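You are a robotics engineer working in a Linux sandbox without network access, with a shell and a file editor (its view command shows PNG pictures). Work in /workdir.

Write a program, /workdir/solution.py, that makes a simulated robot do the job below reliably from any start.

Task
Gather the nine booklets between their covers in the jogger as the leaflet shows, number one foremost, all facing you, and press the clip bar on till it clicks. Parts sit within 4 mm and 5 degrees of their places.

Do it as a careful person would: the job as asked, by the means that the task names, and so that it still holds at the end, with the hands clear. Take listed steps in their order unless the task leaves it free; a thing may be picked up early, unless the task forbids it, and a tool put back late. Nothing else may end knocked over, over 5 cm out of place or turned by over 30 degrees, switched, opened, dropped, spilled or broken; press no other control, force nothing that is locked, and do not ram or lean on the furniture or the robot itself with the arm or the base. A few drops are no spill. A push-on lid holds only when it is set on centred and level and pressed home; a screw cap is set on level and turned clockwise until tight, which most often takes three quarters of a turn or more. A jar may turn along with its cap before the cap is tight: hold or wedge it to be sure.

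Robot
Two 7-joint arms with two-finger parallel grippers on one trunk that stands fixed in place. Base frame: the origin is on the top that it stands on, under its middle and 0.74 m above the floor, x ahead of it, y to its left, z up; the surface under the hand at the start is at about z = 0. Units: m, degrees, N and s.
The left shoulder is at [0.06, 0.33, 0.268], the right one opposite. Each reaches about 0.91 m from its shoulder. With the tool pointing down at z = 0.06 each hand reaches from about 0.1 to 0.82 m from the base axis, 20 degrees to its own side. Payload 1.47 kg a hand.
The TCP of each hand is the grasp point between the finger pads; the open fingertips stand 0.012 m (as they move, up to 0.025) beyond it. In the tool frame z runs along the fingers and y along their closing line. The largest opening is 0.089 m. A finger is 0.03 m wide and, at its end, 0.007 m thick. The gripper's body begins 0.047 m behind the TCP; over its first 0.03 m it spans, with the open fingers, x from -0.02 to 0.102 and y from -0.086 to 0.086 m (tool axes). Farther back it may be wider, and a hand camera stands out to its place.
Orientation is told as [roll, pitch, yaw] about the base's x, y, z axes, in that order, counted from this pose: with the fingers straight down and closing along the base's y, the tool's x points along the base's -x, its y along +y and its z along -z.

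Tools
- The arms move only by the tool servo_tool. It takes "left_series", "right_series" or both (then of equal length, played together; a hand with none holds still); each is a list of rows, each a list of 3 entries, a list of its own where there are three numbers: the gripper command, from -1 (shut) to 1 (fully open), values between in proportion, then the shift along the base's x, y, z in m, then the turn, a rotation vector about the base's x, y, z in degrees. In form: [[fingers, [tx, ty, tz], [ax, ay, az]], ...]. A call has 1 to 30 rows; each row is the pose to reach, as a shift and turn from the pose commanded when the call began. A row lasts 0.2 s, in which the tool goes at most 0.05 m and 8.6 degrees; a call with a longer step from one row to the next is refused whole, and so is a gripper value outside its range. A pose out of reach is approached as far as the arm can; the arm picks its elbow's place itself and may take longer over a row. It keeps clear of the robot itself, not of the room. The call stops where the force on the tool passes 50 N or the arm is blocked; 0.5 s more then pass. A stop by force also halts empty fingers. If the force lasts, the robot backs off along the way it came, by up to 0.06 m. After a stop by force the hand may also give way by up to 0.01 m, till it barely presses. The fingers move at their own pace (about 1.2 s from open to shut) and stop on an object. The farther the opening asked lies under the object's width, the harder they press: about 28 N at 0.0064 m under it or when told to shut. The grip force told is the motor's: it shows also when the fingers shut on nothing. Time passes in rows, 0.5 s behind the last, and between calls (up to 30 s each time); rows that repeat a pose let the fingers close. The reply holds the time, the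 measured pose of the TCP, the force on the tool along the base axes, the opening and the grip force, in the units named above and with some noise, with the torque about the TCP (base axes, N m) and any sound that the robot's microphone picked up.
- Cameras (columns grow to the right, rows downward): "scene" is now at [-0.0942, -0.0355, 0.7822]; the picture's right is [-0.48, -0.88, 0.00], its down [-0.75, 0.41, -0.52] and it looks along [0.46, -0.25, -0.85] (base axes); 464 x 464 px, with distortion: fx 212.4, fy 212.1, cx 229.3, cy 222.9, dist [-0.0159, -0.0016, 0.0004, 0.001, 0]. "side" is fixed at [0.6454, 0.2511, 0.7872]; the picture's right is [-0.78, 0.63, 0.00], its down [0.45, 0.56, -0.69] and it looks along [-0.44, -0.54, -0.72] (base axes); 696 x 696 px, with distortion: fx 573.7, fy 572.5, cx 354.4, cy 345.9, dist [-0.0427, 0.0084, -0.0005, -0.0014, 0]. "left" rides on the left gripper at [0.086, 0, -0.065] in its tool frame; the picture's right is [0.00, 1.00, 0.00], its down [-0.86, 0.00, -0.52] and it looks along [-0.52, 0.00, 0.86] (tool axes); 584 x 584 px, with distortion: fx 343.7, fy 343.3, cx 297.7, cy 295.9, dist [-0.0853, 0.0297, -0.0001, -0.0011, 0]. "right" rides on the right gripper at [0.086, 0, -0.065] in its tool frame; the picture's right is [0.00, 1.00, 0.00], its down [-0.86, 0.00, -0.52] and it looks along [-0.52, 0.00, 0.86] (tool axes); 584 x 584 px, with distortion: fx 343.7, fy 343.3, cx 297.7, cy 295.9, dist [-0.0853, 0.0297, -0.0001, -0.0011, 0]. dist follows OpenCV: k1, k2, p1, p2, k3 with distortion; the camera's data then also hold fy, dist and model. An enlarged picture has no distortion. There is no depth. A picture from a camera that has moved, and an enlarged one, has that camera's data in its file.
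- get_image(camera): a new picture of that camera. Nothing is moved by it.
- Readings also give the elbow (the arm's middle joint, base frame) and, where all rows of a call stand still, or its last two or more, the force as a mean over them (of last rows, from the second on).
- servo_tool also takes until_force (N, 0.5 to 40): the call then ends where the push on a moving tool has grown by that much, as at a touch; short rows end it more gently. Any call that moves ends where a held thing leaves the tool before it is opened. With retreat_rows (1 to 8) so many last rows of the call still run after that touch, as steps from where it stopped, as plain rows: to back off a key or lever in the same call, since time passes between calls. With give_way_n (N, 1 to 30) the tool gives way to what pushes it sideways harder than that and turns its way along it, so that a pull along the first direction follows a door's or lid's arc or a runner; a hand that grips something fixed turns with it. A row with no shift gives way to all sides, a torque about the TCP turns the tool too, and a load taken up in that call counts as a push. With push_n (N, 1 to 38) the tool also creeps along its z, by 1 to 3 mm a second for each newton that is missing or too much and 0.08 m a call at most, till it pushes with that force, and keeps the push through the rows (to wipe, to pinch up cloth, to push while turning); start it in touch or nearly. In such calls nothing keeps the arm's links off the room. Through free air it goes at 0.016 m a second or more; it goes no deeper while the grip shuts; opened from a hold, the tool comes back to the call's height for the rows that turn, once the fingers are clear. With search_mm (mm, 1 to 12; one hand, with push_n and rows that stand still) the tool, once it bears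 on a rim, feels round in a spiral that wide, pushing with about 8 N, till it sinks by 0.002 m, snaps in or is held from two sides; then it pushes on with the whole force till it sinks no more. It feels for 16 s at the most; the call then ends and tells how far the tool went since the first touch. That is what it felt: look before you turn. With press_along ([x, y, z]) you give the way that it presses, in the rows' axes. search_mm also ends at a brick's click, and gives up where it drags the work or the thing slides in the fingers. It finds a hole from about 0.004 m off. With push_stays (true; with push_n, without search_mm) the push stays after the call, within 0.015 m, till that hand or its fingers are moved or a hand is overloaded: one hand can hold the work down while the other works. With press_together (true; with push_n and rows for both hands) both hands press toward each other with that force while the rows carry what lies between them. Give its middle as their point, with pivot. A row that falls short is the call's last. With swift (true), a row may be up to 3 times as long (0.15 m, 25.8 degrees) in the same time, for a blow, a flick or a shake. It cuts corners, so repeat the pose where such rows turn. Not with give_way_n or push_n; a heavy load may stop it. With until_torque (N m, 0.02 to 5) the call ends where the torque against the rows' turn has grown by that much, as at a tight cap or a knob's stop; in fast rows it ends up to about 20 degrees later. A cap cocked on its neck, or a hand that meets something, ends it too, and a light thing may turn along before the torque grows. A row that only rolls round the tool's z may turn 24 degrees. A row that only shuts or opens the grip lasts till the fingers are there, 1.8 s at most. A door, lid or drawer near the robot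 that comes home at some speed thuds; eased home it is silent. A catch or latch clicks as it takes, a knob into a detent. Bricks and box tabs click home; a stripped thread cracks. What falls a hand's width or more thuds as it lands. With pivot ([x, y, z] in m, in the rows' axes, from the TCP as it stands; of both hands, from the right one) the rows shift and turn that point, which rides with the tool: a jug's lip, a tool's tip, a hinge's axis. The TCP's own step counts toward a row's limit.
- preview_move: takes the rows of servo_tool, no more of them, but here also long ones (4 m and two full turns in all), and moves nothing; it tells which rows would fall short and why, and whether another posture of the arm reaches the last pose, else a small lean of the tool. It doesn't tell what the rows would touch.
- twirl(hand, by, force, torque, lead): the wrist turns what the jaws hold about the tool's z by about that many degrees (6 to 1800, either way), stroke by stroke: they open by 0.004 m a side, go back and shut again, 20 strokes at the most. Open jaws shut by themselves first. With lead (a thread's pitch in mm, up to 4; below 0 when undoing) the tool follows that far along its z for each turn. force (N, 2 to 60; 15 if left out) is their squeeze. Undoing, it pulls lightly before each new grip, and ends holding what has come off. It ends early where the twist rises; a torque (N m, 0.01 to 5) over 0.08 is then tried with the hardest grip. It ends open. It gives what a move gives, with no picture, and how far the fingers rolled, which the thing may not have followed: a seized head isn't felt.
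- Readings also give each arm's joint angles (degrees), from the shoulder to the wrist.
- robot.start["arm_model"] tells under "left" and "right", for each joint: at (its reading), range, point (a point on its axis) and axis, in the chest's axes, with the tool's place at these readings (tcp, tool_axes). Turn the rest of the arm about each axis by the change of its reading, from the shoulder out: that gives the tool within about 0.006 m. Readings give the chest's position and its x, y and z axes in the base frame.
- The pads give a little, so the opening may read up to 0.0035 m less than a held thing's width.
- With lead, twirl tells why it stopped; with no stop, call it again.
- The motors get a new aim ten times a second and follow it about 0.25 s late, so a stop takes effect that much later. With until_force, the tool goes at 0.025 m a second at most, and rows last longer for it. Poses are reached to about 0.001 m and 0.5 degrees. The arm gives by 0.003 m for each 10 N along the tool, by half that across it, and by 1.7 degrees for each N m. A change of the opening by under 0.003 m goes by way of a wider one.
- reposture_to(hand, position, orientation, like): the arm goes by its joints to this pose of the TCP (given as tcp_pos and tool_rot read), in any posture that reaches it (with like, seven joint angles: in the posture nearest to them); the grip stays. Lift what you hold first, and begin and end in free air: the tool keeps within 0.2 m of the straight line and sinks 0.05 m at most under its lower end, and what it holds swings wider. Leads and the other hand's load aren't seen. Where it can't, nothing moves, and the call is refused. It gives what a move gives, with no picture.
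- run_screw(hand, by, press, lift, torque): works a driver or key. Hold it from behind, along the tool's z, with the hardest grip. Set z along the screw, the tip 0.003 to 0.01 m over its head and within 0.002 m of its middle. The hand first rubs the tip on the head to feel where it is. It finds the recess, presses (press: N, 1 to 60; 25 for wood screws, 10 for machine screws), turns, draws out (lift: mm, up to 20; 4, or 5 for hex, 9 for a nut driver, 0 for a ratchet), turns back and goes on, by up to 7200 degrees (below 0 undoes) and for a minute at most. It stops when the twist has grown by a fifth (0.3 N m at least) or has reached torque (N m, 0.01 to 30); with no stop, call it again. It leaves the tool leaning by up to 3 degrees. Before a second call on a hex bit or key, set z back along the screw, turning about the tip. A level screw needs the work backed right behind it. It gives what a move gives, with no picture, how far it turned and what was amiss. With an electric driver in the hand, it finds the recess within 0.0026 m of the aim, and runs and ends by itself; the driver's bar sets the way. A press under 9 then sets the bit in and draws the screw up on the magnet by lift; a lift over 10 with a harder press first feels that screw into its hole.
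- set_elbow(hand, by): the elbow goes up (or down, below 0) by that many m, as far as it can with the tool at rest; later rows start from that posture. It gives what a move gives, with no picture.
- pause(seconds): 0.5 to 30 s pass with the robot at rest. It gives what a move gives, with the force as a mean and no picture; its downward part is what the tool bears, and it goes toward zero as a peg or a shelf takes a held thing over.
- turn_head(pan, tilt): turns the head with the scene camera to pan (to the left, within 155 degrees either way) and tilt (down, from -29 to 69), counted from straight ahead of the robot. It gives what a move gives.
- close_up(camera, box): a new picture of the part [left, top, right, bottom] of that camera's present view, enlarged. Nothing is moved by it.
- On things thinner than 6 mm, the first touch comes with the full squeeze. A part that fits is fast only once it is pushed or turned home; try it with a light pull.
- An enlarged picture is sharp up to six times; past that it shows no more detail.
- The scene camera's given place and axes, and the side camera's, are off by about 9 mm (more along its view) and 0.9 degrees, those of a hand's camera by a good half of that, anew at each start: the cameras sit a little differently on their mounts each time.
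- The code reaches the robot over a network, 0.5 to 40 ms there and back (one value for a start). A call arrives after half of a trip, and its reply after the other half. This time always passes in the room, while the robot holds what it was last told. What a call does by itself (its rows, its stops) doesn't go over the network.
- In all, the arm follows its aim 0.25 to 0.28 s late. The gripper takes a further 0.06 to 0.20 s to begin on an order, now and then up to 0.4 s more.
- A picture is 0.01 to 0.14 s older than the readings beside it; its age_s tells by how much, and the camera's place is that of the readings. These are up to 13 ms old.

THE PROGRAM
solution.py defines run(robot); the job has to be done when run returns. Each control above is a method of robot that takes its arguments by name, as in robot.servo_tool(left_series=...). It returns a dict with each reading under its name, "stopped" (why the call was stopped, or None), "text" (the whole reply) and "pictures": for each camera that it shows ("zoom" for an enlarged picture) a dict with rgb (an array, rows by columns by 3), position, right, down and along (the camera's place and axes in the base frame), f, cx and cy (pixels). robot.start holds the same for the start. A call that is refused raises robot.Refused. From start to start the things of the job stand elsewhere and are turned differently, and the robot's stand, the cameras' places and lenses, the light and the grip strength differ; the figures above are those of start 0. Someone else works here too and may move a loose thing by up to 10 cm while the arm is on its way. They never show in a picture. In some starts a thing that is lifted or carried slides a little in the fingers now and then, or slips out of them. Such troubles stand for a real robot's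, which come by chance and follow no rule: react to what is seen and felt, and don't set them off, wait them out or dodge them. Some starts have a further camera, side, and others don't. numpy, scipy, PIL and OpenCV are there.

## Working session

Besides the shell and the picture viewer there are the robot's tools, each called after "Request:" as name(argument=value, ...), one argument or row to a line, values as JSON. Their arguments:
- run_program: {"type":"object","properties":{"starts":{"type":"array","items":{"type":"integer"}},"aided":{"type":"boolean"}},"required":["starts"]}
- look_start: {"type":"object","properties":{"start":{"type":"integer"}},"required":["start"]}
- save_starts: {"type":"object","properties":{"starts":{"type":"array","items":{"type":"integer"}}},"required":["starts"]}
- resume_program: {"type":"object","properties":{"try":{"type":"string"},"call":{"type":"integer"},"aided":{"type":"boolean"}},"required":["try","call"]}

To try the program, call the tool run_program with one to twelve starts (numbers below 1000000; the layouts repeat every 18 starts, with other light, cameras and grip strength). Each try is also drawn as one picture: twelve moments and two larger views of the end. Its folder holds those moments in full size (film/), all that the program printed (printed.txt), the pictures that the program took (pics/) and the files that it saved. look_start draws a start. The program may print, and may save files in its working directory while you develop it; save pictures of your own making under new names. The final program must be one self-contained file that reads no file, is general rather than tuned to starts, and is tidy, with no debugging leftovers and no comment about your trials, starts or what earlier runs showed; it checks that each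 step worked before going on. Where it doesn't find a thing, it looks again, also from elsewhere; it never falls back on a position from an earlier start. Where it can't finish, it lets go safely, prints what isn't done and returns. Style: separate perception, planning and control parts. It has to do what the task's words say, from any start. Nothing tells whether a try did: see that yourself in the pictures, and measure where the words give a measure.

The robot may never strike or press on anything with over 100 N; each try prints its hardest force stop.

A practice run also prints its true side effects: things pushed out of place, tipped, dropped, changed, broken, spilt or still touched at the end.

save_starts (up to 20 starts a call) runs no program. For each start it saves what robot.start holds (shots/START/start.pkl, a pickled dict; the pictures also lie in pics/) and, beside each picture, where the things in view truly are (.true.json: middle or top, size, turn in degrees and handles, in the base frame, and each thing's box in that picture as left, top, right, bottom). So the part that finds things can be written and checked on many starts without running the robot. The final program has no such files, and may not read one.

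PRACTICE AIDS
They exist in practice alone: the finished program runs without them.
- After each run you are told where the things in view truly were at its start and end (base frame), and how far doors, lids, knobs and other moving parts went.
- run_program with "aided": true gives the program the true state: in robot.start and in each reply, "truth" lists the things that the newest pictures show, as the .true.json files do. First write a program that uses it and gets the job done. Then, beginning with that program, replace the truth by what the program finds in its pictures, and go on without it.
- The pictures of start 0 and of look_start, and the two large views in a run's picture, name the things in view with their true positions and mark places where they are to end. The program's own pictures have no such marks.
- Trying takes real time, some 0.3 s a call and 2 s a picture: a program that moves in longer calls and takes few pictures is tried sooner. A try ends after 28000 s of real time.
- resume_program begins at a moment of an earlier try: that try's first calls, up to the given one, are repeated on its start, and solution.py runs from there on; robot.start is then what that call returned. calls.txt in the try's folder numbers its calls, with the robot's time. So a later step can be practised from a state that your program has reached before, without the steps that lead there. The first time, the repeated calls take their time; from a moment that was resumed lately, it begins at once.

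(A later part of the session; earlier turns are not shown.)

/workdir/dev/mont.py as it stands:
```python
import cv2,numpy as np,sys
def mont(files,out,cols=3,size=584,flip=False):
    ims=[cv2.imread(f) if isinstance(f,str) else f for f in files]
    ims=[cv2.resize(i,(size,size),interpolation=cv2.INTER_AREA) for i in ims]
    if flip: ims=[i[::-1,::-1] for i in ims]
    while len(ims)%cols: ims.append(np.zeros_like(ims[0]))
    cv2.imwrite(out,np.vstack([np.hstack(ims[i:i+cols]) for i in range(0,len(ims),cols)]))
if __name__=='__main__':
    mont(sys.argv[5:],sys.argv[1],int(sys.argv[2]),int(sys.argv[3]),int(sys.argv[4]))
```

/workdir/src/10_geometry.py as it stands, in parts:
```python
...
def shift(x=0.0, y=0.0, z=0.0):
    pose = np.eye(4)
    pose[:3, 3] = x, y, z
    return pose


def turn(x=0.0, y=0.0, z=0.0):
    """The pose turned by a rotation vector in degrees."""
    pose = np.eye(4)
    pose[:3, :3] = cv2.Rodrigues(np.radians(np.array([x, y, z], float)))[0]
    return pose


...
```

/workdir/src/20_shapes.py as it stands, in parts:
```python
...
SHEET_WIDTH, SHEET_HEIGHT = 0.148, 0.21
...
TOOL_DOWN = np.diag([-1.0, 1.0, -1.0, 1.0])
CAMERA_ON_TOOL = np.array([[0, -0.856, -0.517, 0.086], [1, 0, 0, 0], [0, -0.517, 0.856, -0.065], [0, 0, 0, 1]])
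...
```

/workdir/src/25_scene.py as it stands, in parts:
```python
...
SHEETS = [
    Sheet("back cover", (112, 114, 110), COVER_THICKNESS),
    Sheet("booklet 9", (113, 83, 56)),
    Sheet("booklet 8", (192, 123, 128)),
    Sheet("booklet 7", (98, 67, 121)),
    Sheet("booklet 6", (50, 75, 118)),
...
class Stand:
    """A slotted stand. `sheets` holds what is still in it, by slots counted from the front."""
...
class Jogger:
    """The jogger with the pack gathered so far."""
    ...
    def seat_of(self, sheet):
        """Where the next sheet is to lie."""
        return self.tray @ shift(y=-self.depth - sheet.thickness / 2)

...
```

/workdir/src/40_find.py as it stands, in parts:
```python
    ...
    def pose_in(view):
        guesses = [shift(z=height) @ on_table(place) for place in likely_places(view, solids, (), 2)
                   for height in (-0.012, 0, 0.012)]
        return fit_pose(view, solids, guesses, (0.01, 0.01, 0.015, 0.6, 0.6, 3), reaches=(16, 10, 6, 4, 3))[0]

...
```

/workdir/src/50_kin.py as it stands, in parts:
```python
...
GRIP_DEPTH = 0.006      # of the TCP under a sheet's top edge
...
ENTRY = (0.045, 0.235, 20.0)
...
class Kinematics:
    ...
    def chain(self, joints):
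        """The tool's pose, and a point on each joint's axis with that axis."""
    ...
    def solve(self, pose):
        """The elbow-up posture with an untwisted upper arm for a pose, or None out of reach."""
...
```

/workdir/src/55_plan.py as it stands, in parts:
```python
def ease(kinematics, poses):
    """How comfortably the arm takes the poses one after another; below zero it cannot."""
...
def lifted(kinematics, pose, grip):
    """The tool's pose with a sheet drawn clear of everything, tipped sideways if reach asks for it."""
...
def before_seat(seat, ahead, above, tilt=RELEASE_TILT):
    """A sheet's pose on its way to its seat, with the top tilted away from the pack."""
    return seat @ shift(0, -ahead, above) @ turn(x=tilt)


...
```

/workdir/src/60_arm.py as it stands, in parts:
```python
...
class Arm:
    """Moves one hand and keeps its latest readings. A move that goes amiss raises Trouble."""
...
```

```bash
cd /workdir && cat > /tmp/b.py <<'EOF'
import sys;sys.path.insert(0,'/workdir/dev')
from dv import *
S=pickle.load(open('shots/0/start.pkl','rb'))
class R: start=S
A={s:Arm(R,s) for s in('left','right')};K=A['right'].kinematics
s=Stand(6);s.place=np.array([.257,-.475,-54]);J=Jogger((.391,-.217,-162));seat=J.seat_of(SHEETS[0])
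for lean in (1,-1):
    pose=s.pose_in(0,lean)
    for tilt,flip in itertools.product((0,20,-20),(0,180)):
        g=shift(z=SHEET_HEIGHT - GRIP_DEPTH) @ turn(z=flip) @ TOOL_DOWN @ turn(y=tilt)
        q=K.solve(pose@g)
        print(lean,tilt,flip,None if q is None else q.round(),round(ease(K,[pose@shift(z=.07)@g,pose@g])),round(ease(K,[before_seat(seat,*ENTRY)@g,before_seat(seat,0,0)@g])),lifted(K,pose,g) is not None)
for q in ([0,-70,0,95,0,125,0],[0,-65,0,90,0,130,0]):
    t,p,_=A['left'].kinematics.chain(np.array(q,float));print(t[:3,3],(t@CAMERA_ON_TOOL)[:3,3],p[3],p[5])
EOF
python3 /tmp/b.py; grep -A16 -m1 'inject lean booklet 6' runs/014_start16/trace.txt | cut -c1-250
```

```text
1 0 0 [ -49.  -50.    0.  159.   -6.   72. -173.] -1 38 False
1 0 180 [-49. -50.   0. 159.  -6.  72.   7.] 19 -1 True
1 20 0 [ -50.  -29.    0.  145.   -4.   84. -174.] -2 21 False
1 20 180 [-47. -76.   0. 174.  -8.  63.   8.] -1 -1 False
1 -20 0 [ -47.  -76.    0.  174.   -8.   63. -172.] -1 48 False
1 -20 180 [-50. -29.   0. 145.  -4.  84.   6.] 33 -1 True
-1 0 0 [-67. -49.   0. 158.   6.  72. 165.] 7 38 True
-1 0 180 [-67. -49.   0. 158.   6.  72. -15.] 20 -1 True
-1 20 0 [-64. -28.   0. 144.   2.  84. 169.] 3 21 False
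-1 20 180 [-72. -73.   0. 173.  12.  63. -21.] 2 -1 False
-1 -20 0 [-72. -73.   0. 173.  12.  63. 159.] 2 48 False
-1 -20 180 [-64. -28.   0. 144.   2.  84. -11.] 34 -1 True
[0.0663 0.3302 0.5849] [0.1082 0.3302 0.6842] [-0.1974  0.3301  0.4175] [-0.1229  0.3301  0.7607]
[0.0642 0.3302 0.5909] [0.1147 0.3302 0.6862] [-0.1834  0.3301  0.4393] [-0.1088  0.3301  0.7825]
#! inject lean booklet 6
238 servo r 446.8  [0.4077,-0.2741,0.3076] [-13.1,4.2,-163.0] [-0.6,-0.2,0.2] [0.0,0.01,-0.04] 0.0161 0.1 [11,-26,-9,130,10,76,-17]  
#! booklet 6: it is out of reach
# == booklet 6
239 repos r 448.5  [0.2536,-0.4695,0.4451] [-0.1,8.8,113.5] [-0.5,0.5,-0.1] [-0.01,-0.03,-0.01] 0.0161 0.1 [-30,-46,0,120,-5,99,35]  
240 servo r 449.7  [0.254,-0.4693,0.4451] [0.0,8.7,113.6] [0.1,0.5,1.0] [-0.04,-0.01,-0.02] 0.0161 0.0 [-30,-46,0,120,-5,99,35]  
241 get_image {'camera': 'right'} 
# stand 6 Fit(values=array([  0.2568,  -0.4751, -54.2674]), support=0.9056224899598394, count=498)
242 repos r 454.0  [0.2529,-0.4798,0.4452] [-0.2,8.9,-126.3] [-0.6,-0.3,-0.7] [0.03,0.01,0.01] 0.0161 0.1 [-49,-38,1,114,10,106,-99]  
243 servo r 455.1  [0.2529,-0.4798,0.4452] [-0.2,8.9,-126.4] [-0.1,0.2,0.5] [0.02,0.0,0.0] 0.0161 0.1 [-49,-38,1,114,10,106,-99]  
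244 get_image {'camera': 'right'} 
# stand 6 Fit(values=array([  0.2566,  -0.4742, -54.2999]), support=0.9315352697095436, count=482)
#! booklet 6: it is out of reach
# == booklet 6
245 repos r 458.9  [0.2519,-0.4696,0.4451] [-0.1,8.9,133.8] [0.5,0.2,0.9] [-0.03,0.01,0.01] 0.0161 0.1 [-34,-48,0,121,-2,98,12]  
246 servo r 460.1  [0.2518,-0.4696,0.4452] [-0.1,9.0,133.8] [-0.9,0.4,0.2] [0.0,0.01,0.01] 0.0161 0.2 [-34,-48,0,121,-2,98,12]  
247 get_image {'camera': 'right'} 
```

```bash
cd /workdir && wc -l src/*.py && cat src/00_head.py src/10_geometry.py src/20_shapes.py src/25_scene.py
```

```text
   30 src/00_head.py
  107 src/10_geometry.py
   85 src/20_shapes.py
   82 src/25_scene.py
  174 src/30_view.py
   87 src/35_search.py
  161 src/40_find.py
   60 src/50_kin.py
  121 src/55_plan.py
  116 src/60_arm.py
  322 src/70_job.py
 1345 total
"""Gather nine booklets between their covers in a paper jogger and press the clip bar on.

The hand cameras find the things by fitting their known shapes to the edges in the pictures.
Each sheet is drawn from its stand by the top edge, stood against the pack and let lean back.
"""

import itertools
from contextlib import suppress
from dataclasses import dataclass
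from functools import partial

import cv2
import numpy as np
from scipy.ndimage import maximum_filter1d
from scipy.optimize import least_squares, linear_sum_assignment
from scipy.spatial.transform import Rotation


class Trouble(Exception):
    """A step did not work out."""


class OutOfReach(Trouble):
    """The arm has no way to a pose and has not moved."""


class EmptyHand(Trouble):
    """The fingers have missed or lost what they were to hold."""


# --------------------------------------------------------------------------------------
# Geometry: poses are 4 x 4 matrices, solids are hexahedra given by their eight corners
# --------------------------------------------------------------------------------------

CORNER_BITS = np.array([[i & 1, i >> 1 & 1, i >> 2 & 1] for i in range(8)])
EDGES = np.array([(i, i | b) for b in (1, 2, 4) for i in range(8) if not i & b])
FACES = np.array([(0, 2, 6, 4), (1, 3, 7, 5), (0, 1, 5, 4), (2, 3, 7, 6), (0, 1, 3, 2), (4, 5, 7, 6)])


def unit(v):
    return v / (np.linalg.norm(v, axis=-1, keepdims=True) + 1e-12)


def wrap(angle, period=360.0):
    return (angle + period / 2) % period - period / 2


def shift(x=0.0, y=0.0, z=0.0):
    pose = np.eye(4)
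    pose[:3, 3] = x, y, z
    return pose


def turn(x=0.0, y=0.0, z=0.0):
    """The pose turned by a rotation vector in degrees."""
    pose = np.eye(4)
    pose[:3, :3] = cv2.Rodrigues(np.radians(np.array([x, y, z], float)))[0]
    return pose


def rotation_vector(matrix):
    return Rotation.from_matrix(matrix[:3, :3]).as_rotvec(degrees=True)


def on_table(place):
    """The pose of a thing standing at (x, y, yaw)."""
    return shift(place[0], place[1]) @ turn(z=place[2])


def place_of(pose):
    return np.r_[pose[:2, 3], np.degrees(np.arctan2(pose[1, 0], pose[0, 0]))]


def moved(pose, points):
    return np.asarray(points, float) @ pose[:3, :3].T + pose[:3, 3]


def box(xs, ys, zs):
    return np.array([xs, ys, zs], float)[np.arange(3), CORNER_BITS]


def tapered(lower, upper):
    """A solid between two level rectangles, each given as (xs, ys, z)."""
    return np.vstack([box(xs, ys, (z, z))[:4] for xs, ys, z in (lower, upper)])


def mirrored(solid, axis):
    return solid * (1 - 2 * np.eye(3)[axis])


def face_planes(solids):
    quads = solids[:, FACES]
    normals = unit(np.cross(quads[:, :, 2] - quads[:, :, 0], quads[:, :, 3] - quads[:, :, 1]))
    middles = quads.mean(2)
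    normals *= np.sign(((middles - solids.mean(1, keepdims=True)) * normals).sum(-1, keepdims=True))
    return normals, (normals * middles).sum(-1)


def hidden(points, eye, solids):
    """Which of the points are screened from the eye by one of the solids."""
    normals, offsets = face_planes(solids)
    here = np.einsum("nk,sfk->nsf", points, normals) - offsets + 1e-4
    rate = (normals @ eye - offsets + 1e-4) - here
    crossing = -here / np.where(np.abs(rate) < 1e-12, 1e-12, rate)
    enter = np.where(rate < 0, crossing, 0.0).max(-1)
    leave = np.where(rate >= 0, crossing, 1.0).min(-1)
    return (np.maximum(enter, 0) < np.minimum(leave, 1)).any(-1)


def clearance(points, solids):
    """A lower bound of the distance between the points and the solids, negative inside."""
    normals, offsets = face_planes(solids)
    return (np.einsum("nk,sfk->nsf", points, normals) - offsets).max(-1).min()


def blend(start, goal, part):
    pose = turn(*rotation_vector(goal[:3, :3] @ start[:3, :3].T) * part) @ start
    pose[:3, 3] = start[:3, 3] + (goal[:3, 3] - start[:3, 3]) * part
    return pose


def gap(start, goal):
    """The distance and the angle between two poses."""
    return np.linalg.norm(goal[:3, 3] - start[:3, 3]), np.linalg.norm(rotation_vector(goal[:3, :3] @ start[:3, :3].T))


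def near(first, second, distance, angle):
    return bool(np.less(gap(first, second), (distance, angle)).all())


def between(start, goal, step):
    """Evenly spaced poses from just after the start up to the goal."""
    distance, angle = gap(start, goal)
    count = max(1, int(np.ceil(max(distance / step, angle / min(7.0, 350 * step)))))
    return [blend(start, goal, (i + 1) / count) for i in range(count)]


# --------------------------------------------------------------------------------------
# The things' shapes, in their own axes: x to the right as seen from the front, y back, z up
# --------------------------------------------------------------------------------------

SHEET_WIDTH, SHEET_HEIGHT = 0.148, 0.21
BOOKLET_THICKNESS, COVER_THICKNESS = 0.0022, 0.002
SLOT_PITCH, STAND_HEIGHT = 0.036, 0.048
PLATE_HEIGHT = 0.15
BAR_HEIGHT, BAR_WIDTH, BAR_WALL = 0.022, 0.0285, 0.002

# The jogger's tray: its origin lies where the shelf meets the leaning back plate.
TRAY = shift(0, -0.0085, 0.022) @ turn(x=-20)

TOOL_DOWN = np.diag([-1.0, 1.0, -1.0, 1.0])
CAMERA_ON_TOOL = np.array([[0, -0.856, -0.517, 0.086], [1, 0, 0, 0], [0, -0.517, 0.856, -0.065], [0, 0, 0, 1]])
MOUNT_SPREAD = np.array([0.005, 0.005, 0.01, 0.6, 0.6, 0.6])
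FULL_OPENING = 0.089
FINGERTIP = 0.025       # beyond the TCP, when shut


def jogger_shape():
    depth = (-0.0505, 0.005)
    sides = [box((0.0755, 0.0815), depth, (0, 0.056)),
             tapered(((0.0755, 0.0815), depth, 0.056), ((0.081, 0.0815), depth, 0.075))]
    tray = [box((-0.0755, 0.0755), (0, 0.0048), (0, PLATE_HEIGHT)), box((-0.0815, 0.0815), depth, (-0.0052, 0))]
    tray += sides + [mirrored(side, 0) for side in sides]
    strut = tapered(((0.0573, 0.0631), (-0.0085, 0.0716), 0.012), ((0.0573, 0.0631), (0.0361, 0.0371), 0.1335))
    return np.array([box((-0.1, 0.1), (-0.0807, 0.0807), (0, 0.012)), *moved(TRAY, tray), strut, mirrored(strut, 0)])


def bar_shape():
    length, width = (-0.076, 0.076), (-BAR_WIDTH / 2, BAR_WIDTH / 2)
    return np.array([box(length, width, (0.007, BAR_HEIGHT)),
                     tapered(((-0.0755, 0.0755), (-0.0178, 0.0178), 0), ((-0.0755, 0.0755), width, 0.007)),
                     tapered(((-0.0797, 0.0797), (-0.0127, 0.0127), 0), (length, (-0.0127, 0.0127), 0.007))])


def sheet_shape(thickness):
    return box((-SHEET_WIDTH / 2, SHEET_WIDTH / 2), (-thickness / 2, thickness / 2), (0, SHEET_HEIGHT))


def slot_middle(slots, slot):
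    return shift(y=SLOT_PITCH * (slot - (slots - 1) / 2))


def stand_shape(slots):
    """The block, and its slots as patches on its top."""
    half = slots * SLOT_PITCH / 2 + 0.0022
    patch = box((-0.0772, 0.0772), (-0.0031, 0.0031), (STAND_HEIGHT - 0.002, STAND_HEIGHT + 0.0002))
    return np.array([box((-0.0832, 0.0832), (-half, half), (0, STAND_HEIGHT)),
                     *(moved(slot_middle(slots, slot), patch) for slot in range(slots))])


def slot_pose(slots, slot, lean):
    """Where a sheet rests in a stand. A booklet leans back (1) or forward (-1) as far as the slot lets it."""
    return slot_middle(slots, slot) @ shift(0, -0.002 * lean, 0.0087) @ turn(x=-5.38 * lean)


def gripper_shape(opening):
    """Generous hulls of the fingers, their links and the gripper's body, in the tool's axes."""
    inner = opening / 2
    tip = 0.027 - 0.013 * (opening / FULL_OPENING) ** 2
    pad = tapered(((-0.018, 0.018), (inner - 0.002, inner + 0.022), tip - 0.06),
                  ((-0.017, 0.017), (inner - 0.002, inner + 0.009), tip))
    links = box((-0.022, 0.022), (inner, inner + 0.045), (-0.075, tip - 0.045))
    body = box((-0.02, 0.02), (-0.06, 0.06), (-0.08, -0.047))
    return np.array([pad, links, mirrored(pad, 1), mirrored(links, 1), body])


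def hand_shape(opening):
    """The gripper with its camera and the wrist."""
    return np.array([*gripper_shape(opening), box((0.02, 0.105), (-0.025, 0.025), (-0.11, -0.047)),
                     box((-0.042, 0.042), (-0.06, 0.06), (-0.22, -0.075))])


def robot_shape(shoulders):
    """The head's pole and the columns under the shoulders, in the base frame."""
    column = box((-0.058, 0.058), (-0.058, 0.058), (0, 0.25))
    return np.array([box((-0.06, 0.085), (-0.045, 0.045), (0, 0.13)),
                     *(moved(shift(*shoulder[:2]), column) for shoulder in shoulders)])


JOGGER, BAR = jogger_shape(), bar_shape()


@dataclass(frozen=True)
class Sheet:
    """A booklet or a cover, with the colour of its edges."""
    name: str
    colour: tuple
    thickness: float = BOOKLET_THICKNESS

    @property
    def shape(self):
        return sheet_shape(self.thickness)

    @property
    def lean(self):
        """How it leans in a slot: the thinner, the farther."""
        return 1 + (BOOKLET_THICKNESS - self.thickness) / 0.004


# The order in which the leaflet stands them in the jogger.
SHEETS = [
    Sheet("back cover", (112, 114, 110), COVER_THICKNESS),
    Sheet("booklet 9", (113, 83, 56)),
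    Sheet("booklet 8", (192, 123, 128)),
    Sheet("booklet 7", (98, 67, 121)),
    Sheet("booklet 6", (50, 75, 118)),
    Sheet("booklet 5", (41, 102, 92)),
    Sheet("booklet 4", (67, 120, 64)),
    Sheet("booklet 3", (190, 161, 40)),
    Sheet("booklet 2", (210, 115, 46)),
    Sheet("booklet 1", (152, 50, 42)),
    Sheet("front cover", (213, 206, 168), COVER_THICKNESS),
]
UNNAMED = Sheet("sheet", ())


class Stand:
    """A slotted stand. `sheets` holds what is still in it, by slots counted from the front."""

    def __init__(self, slots):
        self.slots, self.place = slots, np.zeros(3)
        self.sheets = dict.fromkeys(range(slots), UNNAMED)

    def shape(self, without=None):
        sheets = [moved(slot_pose(self.slots, slot, sheet.lean), sheet.shape)
                  for slot, sheet in self.sheets.items() if slot != without]
        return np.array([*stand_shape(self.slots), *sheets])

    @property
    def solids(self):
        return moved(on_table(self.place), self.shape())

    def pose_in(self, slot, lean=1.0):
        return on_table(self.place) @ slot_pose(self.slots, slot, lean)


class Jogger:
    """The jogger with the pack gathered so far."""

    def __init__(self, place):
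        self.place, self.pack = place, []

    @property
    def tray(self):
        return on_table(self.place) @ TRAY

    @property
    def depth(self):
        return sum(sheet.thickness for sheet in self.pack)

    @property
    def solids(self):
        pack = [moved(self.tray @ shift(y=-self.depth / 2), sheet_shape(self.depth))] if self.pack else []
        return np.array([*moved(on_table(self.place), JOGGER), *pack])

    def seat_of(self, sheet):
        """Where the next sheet is to lie."""
        return self.tray @ shift(y=-self.depth - sheet.thickness / 2)

    @property
    def bar_seat(self):
        return self.tray @ shift(0, -self.depth / 2, SHEET_HEIGHT + BAR_WALL - BAR_HEIGHT)
```

```bash
cd /workdir && cat src/50_kin.py src/55_plan.py src/60_arm.py
```

```text
# --------------------------------------------------------------------------------------
# Planning: arm postures, grips and viewpoints
# --------------------------------------------------------------------------------------

SAFE_HEIGHT = 0.3       # of the empty hand, over everything on the table
CARRY_HEIGHT = 0.255    # of a carried sheet's lowest corner
HOVER = 0.07            # over a grip, where the last look is taken
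GRIP_DEPTH = 0.006      # of the TCP under a sheet's top edge
BAR_GRIP_HEIGHT = 0.033
RELEASE_TILT = 12.0     # leaves room for a finger between the sheet and the pack
ENTRY = (0.045, 0.235, 20.0)
NEARLY_SHUT, SHEET_OPENING, BAR_OPENING = 0.0002, 0.016, 0.048


class Kinematics:
    """One arm's chain of joints."""

    def __init__(self, model, chest):
        self.zero = np.array(model["at"], float)
        self.limits = np.array(model["range"], float)
        self.points = moved(chest, model["point"])
        self.axes = unit(np.array(model["axis"], float) @ chest[:3, :3].T)
        self.tool = chest @ shift(*model["tcp"]) @ turn(*rotation_vector(np.array(model["tool_axes"]).T))
        self.shoulder = self.points[0]

    def chain(self, joints):
        """The tool's pose, and a point on each joint's axis with that axis."""
        pose, points, axes = np.eye(4), [], []
        for point, axis, angle in zip(self.points, self.axes, joints - self.zero):
            points.append(moved(pose, point))
            axes.append(pose[:3, :3] @ axis)
            step = turn(*axis * angle)
            step[:3, 3] = point - step[:3, :3] @ point
            pose = pose @ step
        return pose @ self.tool, np.array(points), np.array(axes)

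    def solve(self, pose):
        """The elbow-up posture with an untwisted upper arm for a pose, or None out of reach."""
        out = pose[:3, 3] - 0.25 * pose[:3, 2] - self.shoulder
        heading = np.degrees(np.arctan2(out[1], out[0])) * np.sign(self.axes[0, 2])
        joints = np.array([heading, 0.0, 0.0, 95.0, 0.0, 85.0, 0.0])
        tool, _, axes = self.chain(joints)
        joints[6] = rotation_vector(pose[:3, :3] @ tool[:3, :3].T) @ axes[6]
        free = [0, 1, 3, 4, 5, 6]
        for _ in range(25):
            tool, points, axes = self.chain(joints)
            error = np.r_[pose[:3, 3] - tool[:3, 3], 0.3 * np.radians(rotation_vector(pose[:3, :3] @ tool[:3, :3].T))]
            if np.linalg.norm(error) < 5e-4:
                joints[6] = wrap(joints[6])
                return joints if self.slack(joints) > 0 else None
            slopes = np.c_[np.cross(axes, tool[:3, 3] - points), 0.3 * axes][free]
            step = np.degrees(np.linalg.solve(slopes @ slopes.T + 1e-4 * np.eye(6), slopes @ error))
            joints[free] += step * min(1.0, 25 / np.abs(step).max())
        return None

    def slack(self, joints):
        """Degrees left to the nearest joint limit."""
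        return np.minimum(joints - self.limits[:, 0], self.limits[:, 1] - joints).min()


def ease(kinematics, poses):
    """How comfortably the arm takes the poses one after another; below zero it cannot."""
    scores, last = [], None
    for pose in poses:
        joints = kinematics.solve(pose)
        if joints is None or (last is not None and abs(joints[6] - last[6]) > 120):
            return -1.0
        camera = (pose @ CAMERA_ON_TOOL)[:3, 3] - kinematics.shoulder
        scores += [kinematics.slack(joints) - 3, joints[1] + 75, joints[3] - 28,
                   400 * (np.linalg.norm(camera[:2]) - 0.11)]
        last = joints
    return min(scores)


def viewpoints(kinematics, target, distance, heading, slant):
    """Reachable tool poses that look at a target, those nearest to the heading first.

    The target shows a little above the picture's middle, clear of the fingers.
    """
    aside = 21.0
    sight = CAMERA_ON_TOOL[:3, 3] + distance * turn(y=-aside)[:3, 2]
    for change in sorted(range(-165, 181, 15), key=abs):
        pose = shift(*target) @ turn(z=heading + change) @ turn(y=aside - slant) @ TOOL_DOWN @ shift(*-sight)
        if pose[2, 3] > SAFE_HEIGHT and ease(kinematics, [pose]) > 18:
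            yield pose


def outward(kinematics, target):
    """The heading from the shoulder to a target."""
    return np.degrees(np.arctan2(target[1] - kinematics.shoulder[1], target[0] - kinematics.shoulder[0]))


def lifted(kinematics, pose, grip):
    """The tool's pose with a sheet drawn clear of everything, tipped sideways if reach asks for it."""
    for tip in (0, 10, -10, 20, -20, 30, -30, 40, -40):
        tool = pose @ grip @ turn(y=tip)
        lowest = moved(tool @ np.linalg.inv(grip), UNNAMED.shape)[:, 2].min()
        tool = shift(z=CARRY_HEIGHT - lowest) @ tool
        if ease(kinematics, [pose @ grip, tool]) > 5:
            return tool
    return None


def slid(grip, along, up, angle):
    """The grip after the held thing has slid and turned between the fingers."""
    return shift(*grip[:3, 3]) @ np.linalg.inv(shift(along, 0, up) @ turn(y=angle)) @ shift(*-grip[:3, 3]) @ grip


def before_seat(seat, ahead, above, tilt=RELEASE_TILT):
    """A sheet's pose on its way to its seat, with the top tilted away from the pack."""
    return seat @ shift(0, -ahead, above) @ turn(x=tilt)


def sheet_grips(kinematics, pose, seat):
    """Tool poses in a sheet's axes with which it can be drawn out and stood on its seat, the best first."""
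    ranked = []
    for tilt, flip in itertools.product((0, 20, -20), (0, 180)):
        grip = shift(z=SHEET_HEIGHT - GRIP_DEPTH) @ turn(z=flip) @ TOOL_DOWN @ turn(y=tilt)
        taking = [pose @ shift(z=HOVER) @ grip, pose @ grip]
        putting = [before_seat(seat, *ENTRY) @ grip, before_seat(seat, 0, 0) @ grip]
        score = min(ease(kinematics, taking), ease(kinematics, putting))
        if score > 0 and lifted(kinematics, pose, grip) is not None:
            swing = abs(kinematics.solve(taking[1])[6] - kinematics.solve(putting[0])[6])
            ranked.append((abs(tilt) * 5 + swing / 20 - min(score, 25), grip))
    return [grip for _, grip in sorted(ranked, key=lambda pair: pair[0])]


def surface(solids):
    return np.vstack([face_points(solid, face, 6) for solid in solids for face in range(6)] + list(solids))


def room(solids, poses, obstacles):
    """How near some solids come to the obstacles in any of the poses."""
    points = surface(solids)
    return min(clearance(moved(pose, points), obstacles) for pose in poses)


def column(pose):
    """Poses on the straight way down to this one."""
    return [shift(z=height) @ pose for height in (0.2, 0.12, 0.06, 0.03, 0)]


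def bar_grips(kinematics, pose, seat, obstacles, margin=0.004):
    """Pairs of a tool pose in the bar's axes and a seat for the bar that the arm reaches, the best first."""
    ranked = []
    for tilt, flip in itertools.product((0, 10, -10, 20, -20, 28, -28), (0, 180)):
        grip = shift(z=BAR_GRIP_HEIGHT) @ turn(z=flip) @ TOOL_DOWN @ turn(y=tilt)
        taking = ease(kinematics, [pose @ grip, shift(z=SAFE_HEIGHT) @ pose @ grip])
        if taking < 0 or room(hand_shape(BAR_OPENING), column(pose @ grip), obstacles) < margin:
            continue
        wrist = moved(pose @ grip, (0, 0, -0.25)) - kinematics.shoulder
        cramped = 1000 * max(0.0, 0.25 - np.linalg.norm(wrist[:2]))
        for reverse in (0, 180):
            end = seat @ turn(z=reverse)
            score = min(taking, ease(kinematics, [end @ shift(z=0.09) @ grip, end @ grip]))
            if score > 0:
                ranked.append((cramped + tilt ** 2 / 20 + reverse / 10 - min(score, 15), grip, end))
    return [entry[1:] for entry in sorted(ranked, key=lambda entry: entry[0])]


def bar_strokes(kinematics, pose, seat, obstacles):
    """Pairs of tool poses between which the fingertips can slide the bar to where a hand has room for it."""
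    for distance, heading in itertools.product((0.04, 0.07, 0.1), range(0, 360, 45)):
        end = pose @ turn(z=heading) @ shift(y=distance) @ turn(z=-heading)
        if room(BAR, between(pose, end, 0.02), obstacles) < 0.002 or not bar_grips(kinematics, end, seat, obstacles, 0.012):
            continue
        for tilt, yaw in itertools.product((0, 15, -15, 30, -30), (90, 270, 0, 180)):
            touch = shift(z=BAR_HEIGHT) @ turn(z=yaw) @ TOOL_DOWN @ turn(x=tilt) @ shift(z=-FINGERTIP)
            way = column(pose @ touch) + column(end @ touch)[::-1]
            if ease(kinematics, way) > 0 and room(hand_shape(0), way, obstacles) > 0.003:
                yield pose @ touch, end @ touch


def foot_pushes(kinematics, pose):
    """Tool poses that set the fingertips on the face of a sheet in the jogger, near its foot."""
    for flip in (0, 180):
        tool = pose @ shift(0, -0.007, 0.05) @ turn(x=40) @ turn(z=flip) @ TOOL_DOWN @ shift(-0.035, 0, -FINGERTIP)
        if ease(kinematics, [tool @ shift(z=-0.24), tool]) > 0:
            yield tool


# --------------------------------------------------------------------------------------
# Control: one arm with its hand and camera
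# --------------------------------------------------------------------------------------

class Arm:
    """Moves one hand and keeps its latest readings. A move that goes amiss raises Trouble."""

    def __init__(self, robot, side):
        self.robot, self.side = robot, side
        chest = shift(*robot.start["chest position"])
        chest[:3, :3] = np.array(robot.start["chest axes"]).T
        self.kinematics = Kinematics(robot.start["arm_model"][side], chest)
        self.mount, self.sounds = np.zeros(6), []
        self._read(robot.start)
        self.aim = self.pose
        self.opening = FULL_OPENING

    @property
    def holding(self):
        return self.opening == 0 and self.width > 0.0008

    def _read(self, reply):
        self.pose = shift(*reply[self.side + "_tcp_pos"])
        rotation = Rotation.from_euler("xyz", reply[self.side + "_tool_rot"], degrees=True)
        self.pose[:3, :3] = rotation.as_matrix() @ TOOL_DOWN[:3, :3]
        self.joints = np.array(reply[self.side + "_joint angles"], float)
        self.width = reply[self.side + "_width"]
        self.text = reply.get("text", "")
        self.sounds += [line for line in self.text.splitlines() if line.startswith("heard")]
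        return reply.get("stopped") or ""

    def _rows(self, poses):
        fingers = float(np.clip(2 * self.opening / FULL_OPENING - 1, -1, 1))
        rows = [[fingers, (pose[:3, 3] - self.aim[:3, 3]).tolist(),
                 rotation_vector(pose[:3, :3] @ self.aim[:3, :3].T).tolist()] for pose in poses]
        return {self.side + "_series": rows}

    def _servo(self, poses, **options):
        stopped = self._read(self.robot.servo_tool(**self._rows(poses), **options))
        if "as much as was asked" in stopped:
            way = [pose for a, b in zip([self.aim] + poses, poses) for pose in between(a, b, 0.0002)]
            self.aim = min(way, key=lambda pose: np.linalg.norm(pose[:3, 3] - self.pose[:3, 3]))
            return True
        self._arrive(poses[-1], stopped)
        return False

    def _arrive(self, goal, stopped):
        short = "out of reach" in self.text and not near(self.pose, goal, 0.004, 4)
        self.aim = self.pose if stopped or short else goal
        if self.opening == 0 and (not self.holding or "left the tool" in stopped):
            self.width = 0.0
            raise EmptyHand("the fingers are empty")
        if stopped or short or not near(self.pose, goal, 0.02, 6):
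            raise Trouble(stopped.split(";")[0] or "the hand fell short")

    def move(self, *goals, step=0.035, rest=2, **options):
        """Go through the goals in straight lines, easing into the last. Tells whether a touch ended it."""
        poses = [self.aim]
        for goal in goals:
            poses += between(poses[-1], goal, step)
        poses = poses[1:-1] + [blend(poses[-2], poses[-1], part) for part in (0.6, 0.9)] + [goals[-1]] * (1 + rest)
        return any(self._servo(poses[first:first + 30], **options) for first in range(0, len(poses), 30))

    def travel(self, goal, joints=None):
        """Go by the joints to a pose in free air."""
        joints = self.kinematics.solve(goal) if joints is None else joints
        if joints is None:
            raise OutOfReach("a pose is out of reach")
        angles = Rotation.from_matrix(goal[:3, :3] @ TOOL_DOWN[:3, :3]).as_euler("xyz", degrees=True)
        try:
            reply = self.robot.reposture_to(hand=self.side, position=goal[:3, 3].tolist(),
                                            orientation=angles.tolist(), like=joints.tolist())
        except self.robot.Refused as refusal:
            raise OutOfReach(str(refusal)) from refusal
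        self._arrive(goal, self._read(reply))

    def approach(self, start, goal):
        """Travel to a pose, if that can be done, and tell whether the goal is in reach from there."""
        try:
            self.travel(start)
        except OutOfReach:
            return False
        return self.robot.preview_move(**self._rows([goal]))["text"].startswith("every row is in reach")

    def reach(self, *goals):
        """Go slowly through the goals, where nothing ought to be in the way."""
        if self.move(*goals, step=0.005, rest=1, until_force=5):
            raise Trouble("the hand met something")

    def stroke(self, start, end, force):
        """Set the shut fingertips down on a thing and draw it along."""
        self.set_fingers(NEARLY_SHUT)
        self.reach(shift(z=0.015) @ start)
        if not self.move(shift(z=-0.006) @ start, step=0.001, until_force=2):
            raise Trouble("the fingertips did not meet it")
        self.move(end @ np.linalg.inv(start) @ self.aim, step=0.004, push_n=force, press_along=[0, 0, -1])
        self.move(shift(z=0.02) @ self.aim, step=0.005, rest=0)
        self.rise(SAFE_HEIGHT)

    def rise(self, height):
        if self.aim[2, 3] < height - 0.002:
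            self.move(shift(z=height - self.aim[2, 3]) @ self.aim, rest=0)

    def set_fingers(self, opening):
        self.opening = opening
        self._servo([self.aim] * 3)

    def look(self, solids=None):
        """A view through the hand's camera, enlarged to show just the solids if they are given."""
        camera = self.pose @ CAMERA_ON_TOOL, self.mount, moved(self.pose, gripper_shape(self.width))
        if solids is None:
            return View(self.robot.get_image(camera=self.side)["pictures"][self.side], *camera)
        frame = View(self.robot.start["pictures"][self.side], *camera).frame(solids)
        return View(self.robot.close_up(camera=self.side, box=frame)["pictures"]["zoom"], *camera)
```

```bash
cd /workdir && cat src/70_job.py
```

```text
# --------------------------------------------------------------------------------------
# Control: the job
# --------------------------------------------------------------------------------------

TUCKED = np.array([0, -25, 0, 125, 0, 60, 0], float)


def persist(what, step, tries):
    """Try a step till it works, telling it how many tries have gone before."""
    for tried in range(tries):
        try:
            return step(tried)
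        except Trouble as trouble:
            print(f"{what}: {trouble}")
    raise Trouble(f"gave up on the {what}")


def first_of(choices):
    for choice in choices:
        return choice
    raise Trouble("it is out of reach")


class Job:
    """Looks the table over, then works with the arm that is nearer to the jogger."""

    def __init__(self, robot):
        self.arms = [Arm(robot, "left"), Arm(robot, "right")]
        self.posts = robot_shape([arm.kinematics.shoulder for arm in self.arms])
        self.jogger = self.grip = self.bar_seat = self.way_back = None
        self.stands, self.colours, self.clipped = [], {}, False

    def solids(self, but=None):
        return np.concatenate([thing.solids for thing in [self.jogger, *self.stands] if thing is not but])

    def go_and_see(self, target, distance, turned=180.0, slant=0.0):
        arm = self.arm
        arm.rise(SAFE_HEIGHT)
        for more in (0, 15, -15, 30, -30):
            for pose in viewpoints(arm.kinematics, target, distance, outward(arm.kinematics, target) + turned, slant + more):
                try:
                    arm.travel(pose)
                except OutOfReach:
                    continue
                arm.move(pose, rest=0)
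                return
        raise Trouble("there is no viewpoint in reach")

    # Looking the table over

    def find_jogger(self, tried):
        ahead, inward, pitch = ((0.40, 0, 22), (0.45, 0.12, 22), (0.40, 0.06, 8))[tried % 3]
        for arm in sorted(self.arms, key=lambda arm: arm.pose[1, 3] / arm.kinematics.shoulder[1]):
            side = np.sign(arm.kinematics.shoulder[1])
            lookout = shift(ahead, side * (0.3 - inward), 0.5) @ turn(z=180) @ turn(y=pitch) @ TOOL_DOWN
            if arm.pose[2, 3] < 0.42:
                high = shift(z=0.42 - arm.pose[2, 3]) @ arm.pose
                way = lookout[:3, 3] - high[:3, 3]
                arm.move(shift(*way * min(1.0, 0.12 / np.linalg.norm(way))) @ high, rest=0)
            arm.travel(lookout)
        fits = [fit for arm in self.arms if (fit := find_black(arm.look(), JOGGER))]
        note("sightings", fits)
        if not fits:
            raise Trouble("it is not in sight")
        self.jogger = Jogger(best_of(fits).values)
        self.arm, idle = sorted(self.arms, key=lambda arm: abs(arm.kinematics.shoulder[1] - self.jogger.place[1]))
        idle.travel(idle.kinematics.chain(TUCKED)[0], TUCKED)
        self.measure_jogger()

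    def measure_jogger(self):
        """Look at the jogger from all round, which also tells how the camera sits on the hand."""
        views = []
        for distance, turned, slant in ((0.3, 270, 18), (0.3, 90, 18), (0.33, 0, 21), (0.42, 180, 5)):
            self.go_and_see((*self.jogger.place[:2], 0.09), distance, turned, slant)
            views.append(self.arm.look(self.jogger.solids))
        fit = calibrate(views, JOGGER)
        note("jogger", fit, self.arm.mount)
        if fit.support < 0.55:
            self.arm.mount[:] = 0
            raise Trouble("it could not be measured")
        self.jogger.place = fit.values

    def find_stands(self, tried):
        self.stands, missing, colours = [], [Stand(5), Stand(6)], []
        self.go_and_see((*self.jogger.place[:2], 0.0), 0.64, 180 + 90 * tried)
        overview = self.arm.look()
        while missing:
            spotted = spot_stand(overview, self.solids())
            self.go_and_see((*spotted.place[:2], 0.2), 0.3 + 0.03 * tried, 180 + 90 * tried)
            spotted = spot_stand(self.arm.look(), self.solids())
            region = [moved(spotted.pose_in(slot), UNNAMED.shape) for slot in (-1, 5)]
            above = self.arm.look(region)
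            endwise = wrap(spotted.place[2] - outward(self.arm.kinematics, spotted.place), 180) + 180 * (tried + 1)
            self.go_and_see((*spotted.place[:2], 0.12), 0.38, endwise, 20)
            stand = identify_stand([above, self.arm.look(region)], spotted, missing, self.solids())
            colours += [edge_colour(above, stand, slot) for slot in stand.sheets]
            missing.remove(stand)
            self.stands.append(stand)
        self.colours = dict(zip(name_colours(colours), colours))
        names = iter(self.colours)
        for stand in self.stands:
            stand.sheets = {slot: next(names) for slot in stand.sheets}

    # Gathering the sheets

    def home_of(self, sheet):
        return next((stand, slot) for stand in self.stands for slot in stand.sheets if stand.sheets[slot] == sheet)

    def watch(self, stand, slot):
        view = self.arm.look()
        follow_stand(view, stand, slot, self.solids(but=stand))
        return view

    def hover_over(self, sheet, tried):
        """Bring the hand over a sheet and tell how it leans. After a mishap, look from aside first."""
        arm, (stand, slot) = self.arm, self.home_of(sheet)
        views, lean = [], sheet.lean
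        for turned in (110 + 20 * tried, 230 + 20 * tried) if tried else ():
            self.go_and_see((*stand.place[:2], 0.2), 0.33, turned, 12)
            views.append(self.watch(stand, slot))
        for _ in range(3):
            pose = stand.pose_in(slot, lean)
            grips = sheet_grips(arm.kinematics, pose, self.jogger.seat_of(sheet))
            self.grip = first_of(grip for grip in grips if arm.approach(pose @ shift(z=0.1) @ grip, pose @ grip))
            arm.move(pose @ shift(z=HOVER) @ self.grip)
            views.append(self.watch(stand, slot))
            lean = find_lean(views, stand, slot, self.colours[sheet])
            if near(stand.pose_in(slot, lean), pose, 0.008, 2):
                return lean
        raise Trouble("it does not stay where it is")

    def take(self, sheet, tried):
        arm, (stand, slot) = self.arm, self.home_of(sheet)
        if arm.opening != SHEET_OPENING:
            arm.set_fingers(SHEET_OPENING)
        lean = self.hover_over(sheet, tried)
        pose, back = stand.pose_in(slot, lean), on_table(stand.place)[:3, 1]
        if lean < 0.3 and slot - 1 in stand.sheets:
            tips = stand.pose_in(slot, 0.6) @ self.grip
            tips[:3, 3] = moved(pose, (0, 0.003, SHEET_HEIGHT))
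            start = tips @ shift(z=-FINGERTIP)
            arm.stroke(start, shift(*back * 0.016 * (1 - lean)) @ start, 2)
            raise Trouble("it leant on its neighbour and has been tipped back")
        arm.reach(pose @ shift(z=0.04) @ self.grip, pose @ self.grip)
        self.watch(stand, slot)
        if not near(stand.pose_in(slot, lean), pose, 0.004, 2):
            arm.move(pose @ shift(z=HOVER) @ self.grip, step=0.015)
            raise Trouble("its stand has been moved")
        arm.set_fingers(0)
        if arm.width > 1.7 * sheet.thickness:
            arm.set_fingers(SHEET_OPENING)
            raise Trouble("the fingers caught more than one sheet")
        drawn = shift(*back * 0.0015 * lean) @ shift(z=0.07) @ pose
        self.way_back = [lifted(arm.kinematics, drawn, self.grip), drawn @ self.grip, pose @ self.grip]
        arm.move(*self.way_back[1::-1], step=0.025, rest=0)

    def enter_jogger(self, seat):
        """Lower the held sheet between the jogger's sides. If it has turned in the fingers it lands on one."""
        arm = self.arm
        arm.travel(before_seat(seat, *ENTRY) @ self.grip)
        for angle in (0, 2.2, -2.2, 4.4, -4.4, 6.6, -6.6):
            grip = slid(self.grip, 0, 0, angle)
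            arm.move(before_seat(seat, 0.018, 0.105) @ grip, rest=1)
            for _ in range(3):
                if not arm.move(before_seat(seat, 0.012, 0.04) @ grip, step=0.005, rest=0, until_force=3):
                    self.grip = grip
                    return
                note("mouth", angle, self.height_over(seat))
            arm.move(before_seat(seat, 0.018, 0.105) @ grip, step=0.015, rest=0)
        arm.move(before_seat(seat, *ENTRY) @ self.grip)
        raise Trouble("it does not go into the jogger")

    def height_over(self, seat):
        return (np.linalg.inv(seat) @ self.arm.pose @ np.linalg.inv(self.grip))[2, 3]

    def stand_in(self, seat):
        """Set the sheet's foot down against the pack and let the sheet lean back."""
        arm, grip = self.arm, self.grip
        height = np.inf
        way = [before_seat(seat, 0.002, 0.022) @ grip, before_seat(seat, -0.001, -0.004) @ grip]
        for _ in range(4):
            arm.move(*way[int(height < 0.022):], step=0.002, until_force=4)
            last, height = height, self.height_over(seat)
            note("touch", round(height * 1e3, 1))
            if height < 0.002 or last - height < 0.001:
                break
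        arm.set_fingers(SHEET_OPENING)
        arm.move(*(before_seat(seat, 0, height + more, 7) @ grip for more in (0.018, 0.038)), step=0.005, rest=0)
        arm.move(before_seat(seat, 0, 0.09, 7) @ grip, rest=1)

    def gather(self, sheet, tried):
        note("==", sheet.name)
        self.put_back()
        self.take(sheet, tried)
        self.enter_jogger(self.jogger.seat_of(sheet))
        with suppress(EmptyHand):
            self.stand_in(self.jogger.seat_of(sheet))

    def settle(self, sheet, tried):
        """See that the sheet lies flat on the pack, and push its foot home if it does not."""
        arm, seat = self.arm, self.jogger.seat_of(sheet)
        if arm.opening != SHEET_OPENING:
            arm.set_fingers(SHEET_OPENING)
        if tried:
            self.go_and_see(moved(seat, (0, 0, 0.1)), 0.33, 90 + 60 * tried, 10)
        pose = pose_in_jogger(arm.look(), self.jogger, sheet)
        if not near(pose, seat, 0.004, 2):
            pushes = foot_pushes(arm.kinematics, pose)
            tool = first_of(tool for tool in pushes if arm.approach(tool @ shift(z=-0.24), tool))
            arm.set_fingers(NEARLY_SHUT)
            arm.reach(tool @ shift(z=-0.008))
            arm.move(seat @ shift(y=0.004) @ np.linalg.inv(pose) @ tool, step=0.002, until_force=3)
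            arm.move(tool @ shift(z=-0.24))
            raise Trouble("its foot stood off and has been pushed home")
        stand, slot = self.home_of(sheet)
        self.jogger.pack.append(stand.sheets.pop(slot))

    # The clip bar

    def find_bar(self, *guesses):
        fit = find_black(self.arm.look(), BAR, self.solids(), guesses)
        note("bar", fit)
        if fit is None:
            raise Trouble("it is not in sight")
        return on_table((*fit.values[:2], wrap(fit.values[2] + 90, 180) - 90))

    def check_bar(self, expected, distance, angle):
        seen = self.find_bar(place_of(expected))
        for pose in (seen, seen @ turn(z=180)):
            if near(pose, expected, distance, angle):
                return pose
        raise Trouble("it has been moved")

    def take_bar(self, tried):
        arm = self.arm
        arm.set_fingers(BAR_OPENING)
        self.go_and_see((self.jogger.place[0] - 0.1, self.jogger.place[1], 0.0), 0.55, 180 + 70 * tried)
        pose = self.find_bar()
        setting = arm.kinematics, pose, self.jogger.bar_seat, np.concatenate([self.solids(), self.posts])
        for self.grip, self.bar_seat in bar_grips(*setting):
            if arm.approach(shift(z=SAFE_HEIGHT) @ pose @ self.grip, pose @ self.grip):
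                break
        else:
            strokes = bar_strokes(*setting)
            arm.stroke(*first_of(way for way in strokes if arm.approach(shift(z=SAFE_HEIGHT) @ way[0], way[0])), 5)
            raise Trouble("it lay cramped and has been slid aside")
        note("grip", rotation_vector(self.grip @ TOOL_DOWN))
        arm.move(shift(z=0.2) @ pose @ self.grip, rest=0)
        arm.reach(shift(z=HOVER) @ pose @ self.grip)
        pose = self.check_bar(pose, 0.006, 4)
        arm.reach(shift(z=0.03) @ pose @ self.grip, pose @ self.grip)
        self.check_bar(pose, 0.006, 4)
        arm.set_fingers(0)
        if abs(arm.width - BAR_WIDTH) > 0.003:
            arm.set_fingers(BAR_OPENING)
            raise Trouble("the fingers did not get it across its width")
        self.way_back = [shift(z=height) @ pose @ self.grip for height in (SAFE_HEIGHT, 0.04, 0)]
        arm.move(self.way_back[0], step=0.025, rest=0)

    def clip(self, tried):
        note("== bar")
        self.put_back()
        self.take_bar(tried)
        arm, seat = self.arm, self.bar_seat
        arm.travel(seat @ shift(z=0.09) @ self.grip)
        arm.move(seat @ shift(z=0.04) @ self.grip, step=0.015)
        self.grip = slid(self.grip, *slide_in_hand(arm.look(), BAR, arm.pose, self.grip))
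        arm.move(seat @ shift(z=0.028) @ self.grip, step=0.015, rest=3)
        arm.sounds.clear()
        for force in (12, 18, 25):
            arm.move(seat @ shift(z=-0.015) @ self.grip, step=0.002, until_force=force)
            note(force, ((np.linalg.inv(seat) @ arm.pose @ np.linalg.inv(self.grip))[:3, 3] * 1e3).round(1), arm.sounds)
            self.clipped = any("snap" in sound or "click" in sound for sound in arm.sounds)
            if self.clipped:
                return
        arm.move(seat @ shift(z=0.04) @ self.grip, step=0.005)
        raise Trouble("it did not click")

    # The whole

    def put_back(self):
        """Return what the hand holds to where it came from."""
        arm = self.arm
        if arm.holding:
            high, low, home = self.way_back
            arm.rise(high[2, 3])
            arm.travel(high)
            arm.move(low)
            arm.move(home, step=0.004, until_force=4)
            arm.set_fingers(arm.width + 0.014)

    def work(self):
        persist("jogger", self.find_jogger, 3)
        persist("stands", self.find_stands, 4)
        for sheet in SHEETS:
            persist(sheet.name, partial(self.gather, sheet), 8)
            persist(sheet.name, partial(self.settle, sheet), 5)
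        persist("clip bar", self.clip, 8)

    def withdraw(self):
        if self.clipped:
            self.arm.set_fingers(BAR_OPENING)
            self.arm.move(self.bar_seat @ shift(z=0.1) @ self.grip)
            self.arm.look()
        self.put_back()
        self.arm.opening = self.arm.opening or SHEET_OPENING
        self.arm.rise(SAFE_HEIGHT + 0.05)

    def left_over(self):
        pack = self.jogger.pack if self.jogger else []
        return [sheet.name for sheet in SHEETS if sheet not in pack] + ([] if self.clipped else ["clip bar"])


def run(robot):
    job = Job(robot)
    for part in (job.work, job.withdraw):
        try:
            part()
        except (Trouble, robot.Refused) as trouble:
            print(f"Stopped: {trouble}")
    print(f"Not done: {', '.join(job.left_over())}" if job.left_over() else "Done: the pack is gathered and clipped.")
```

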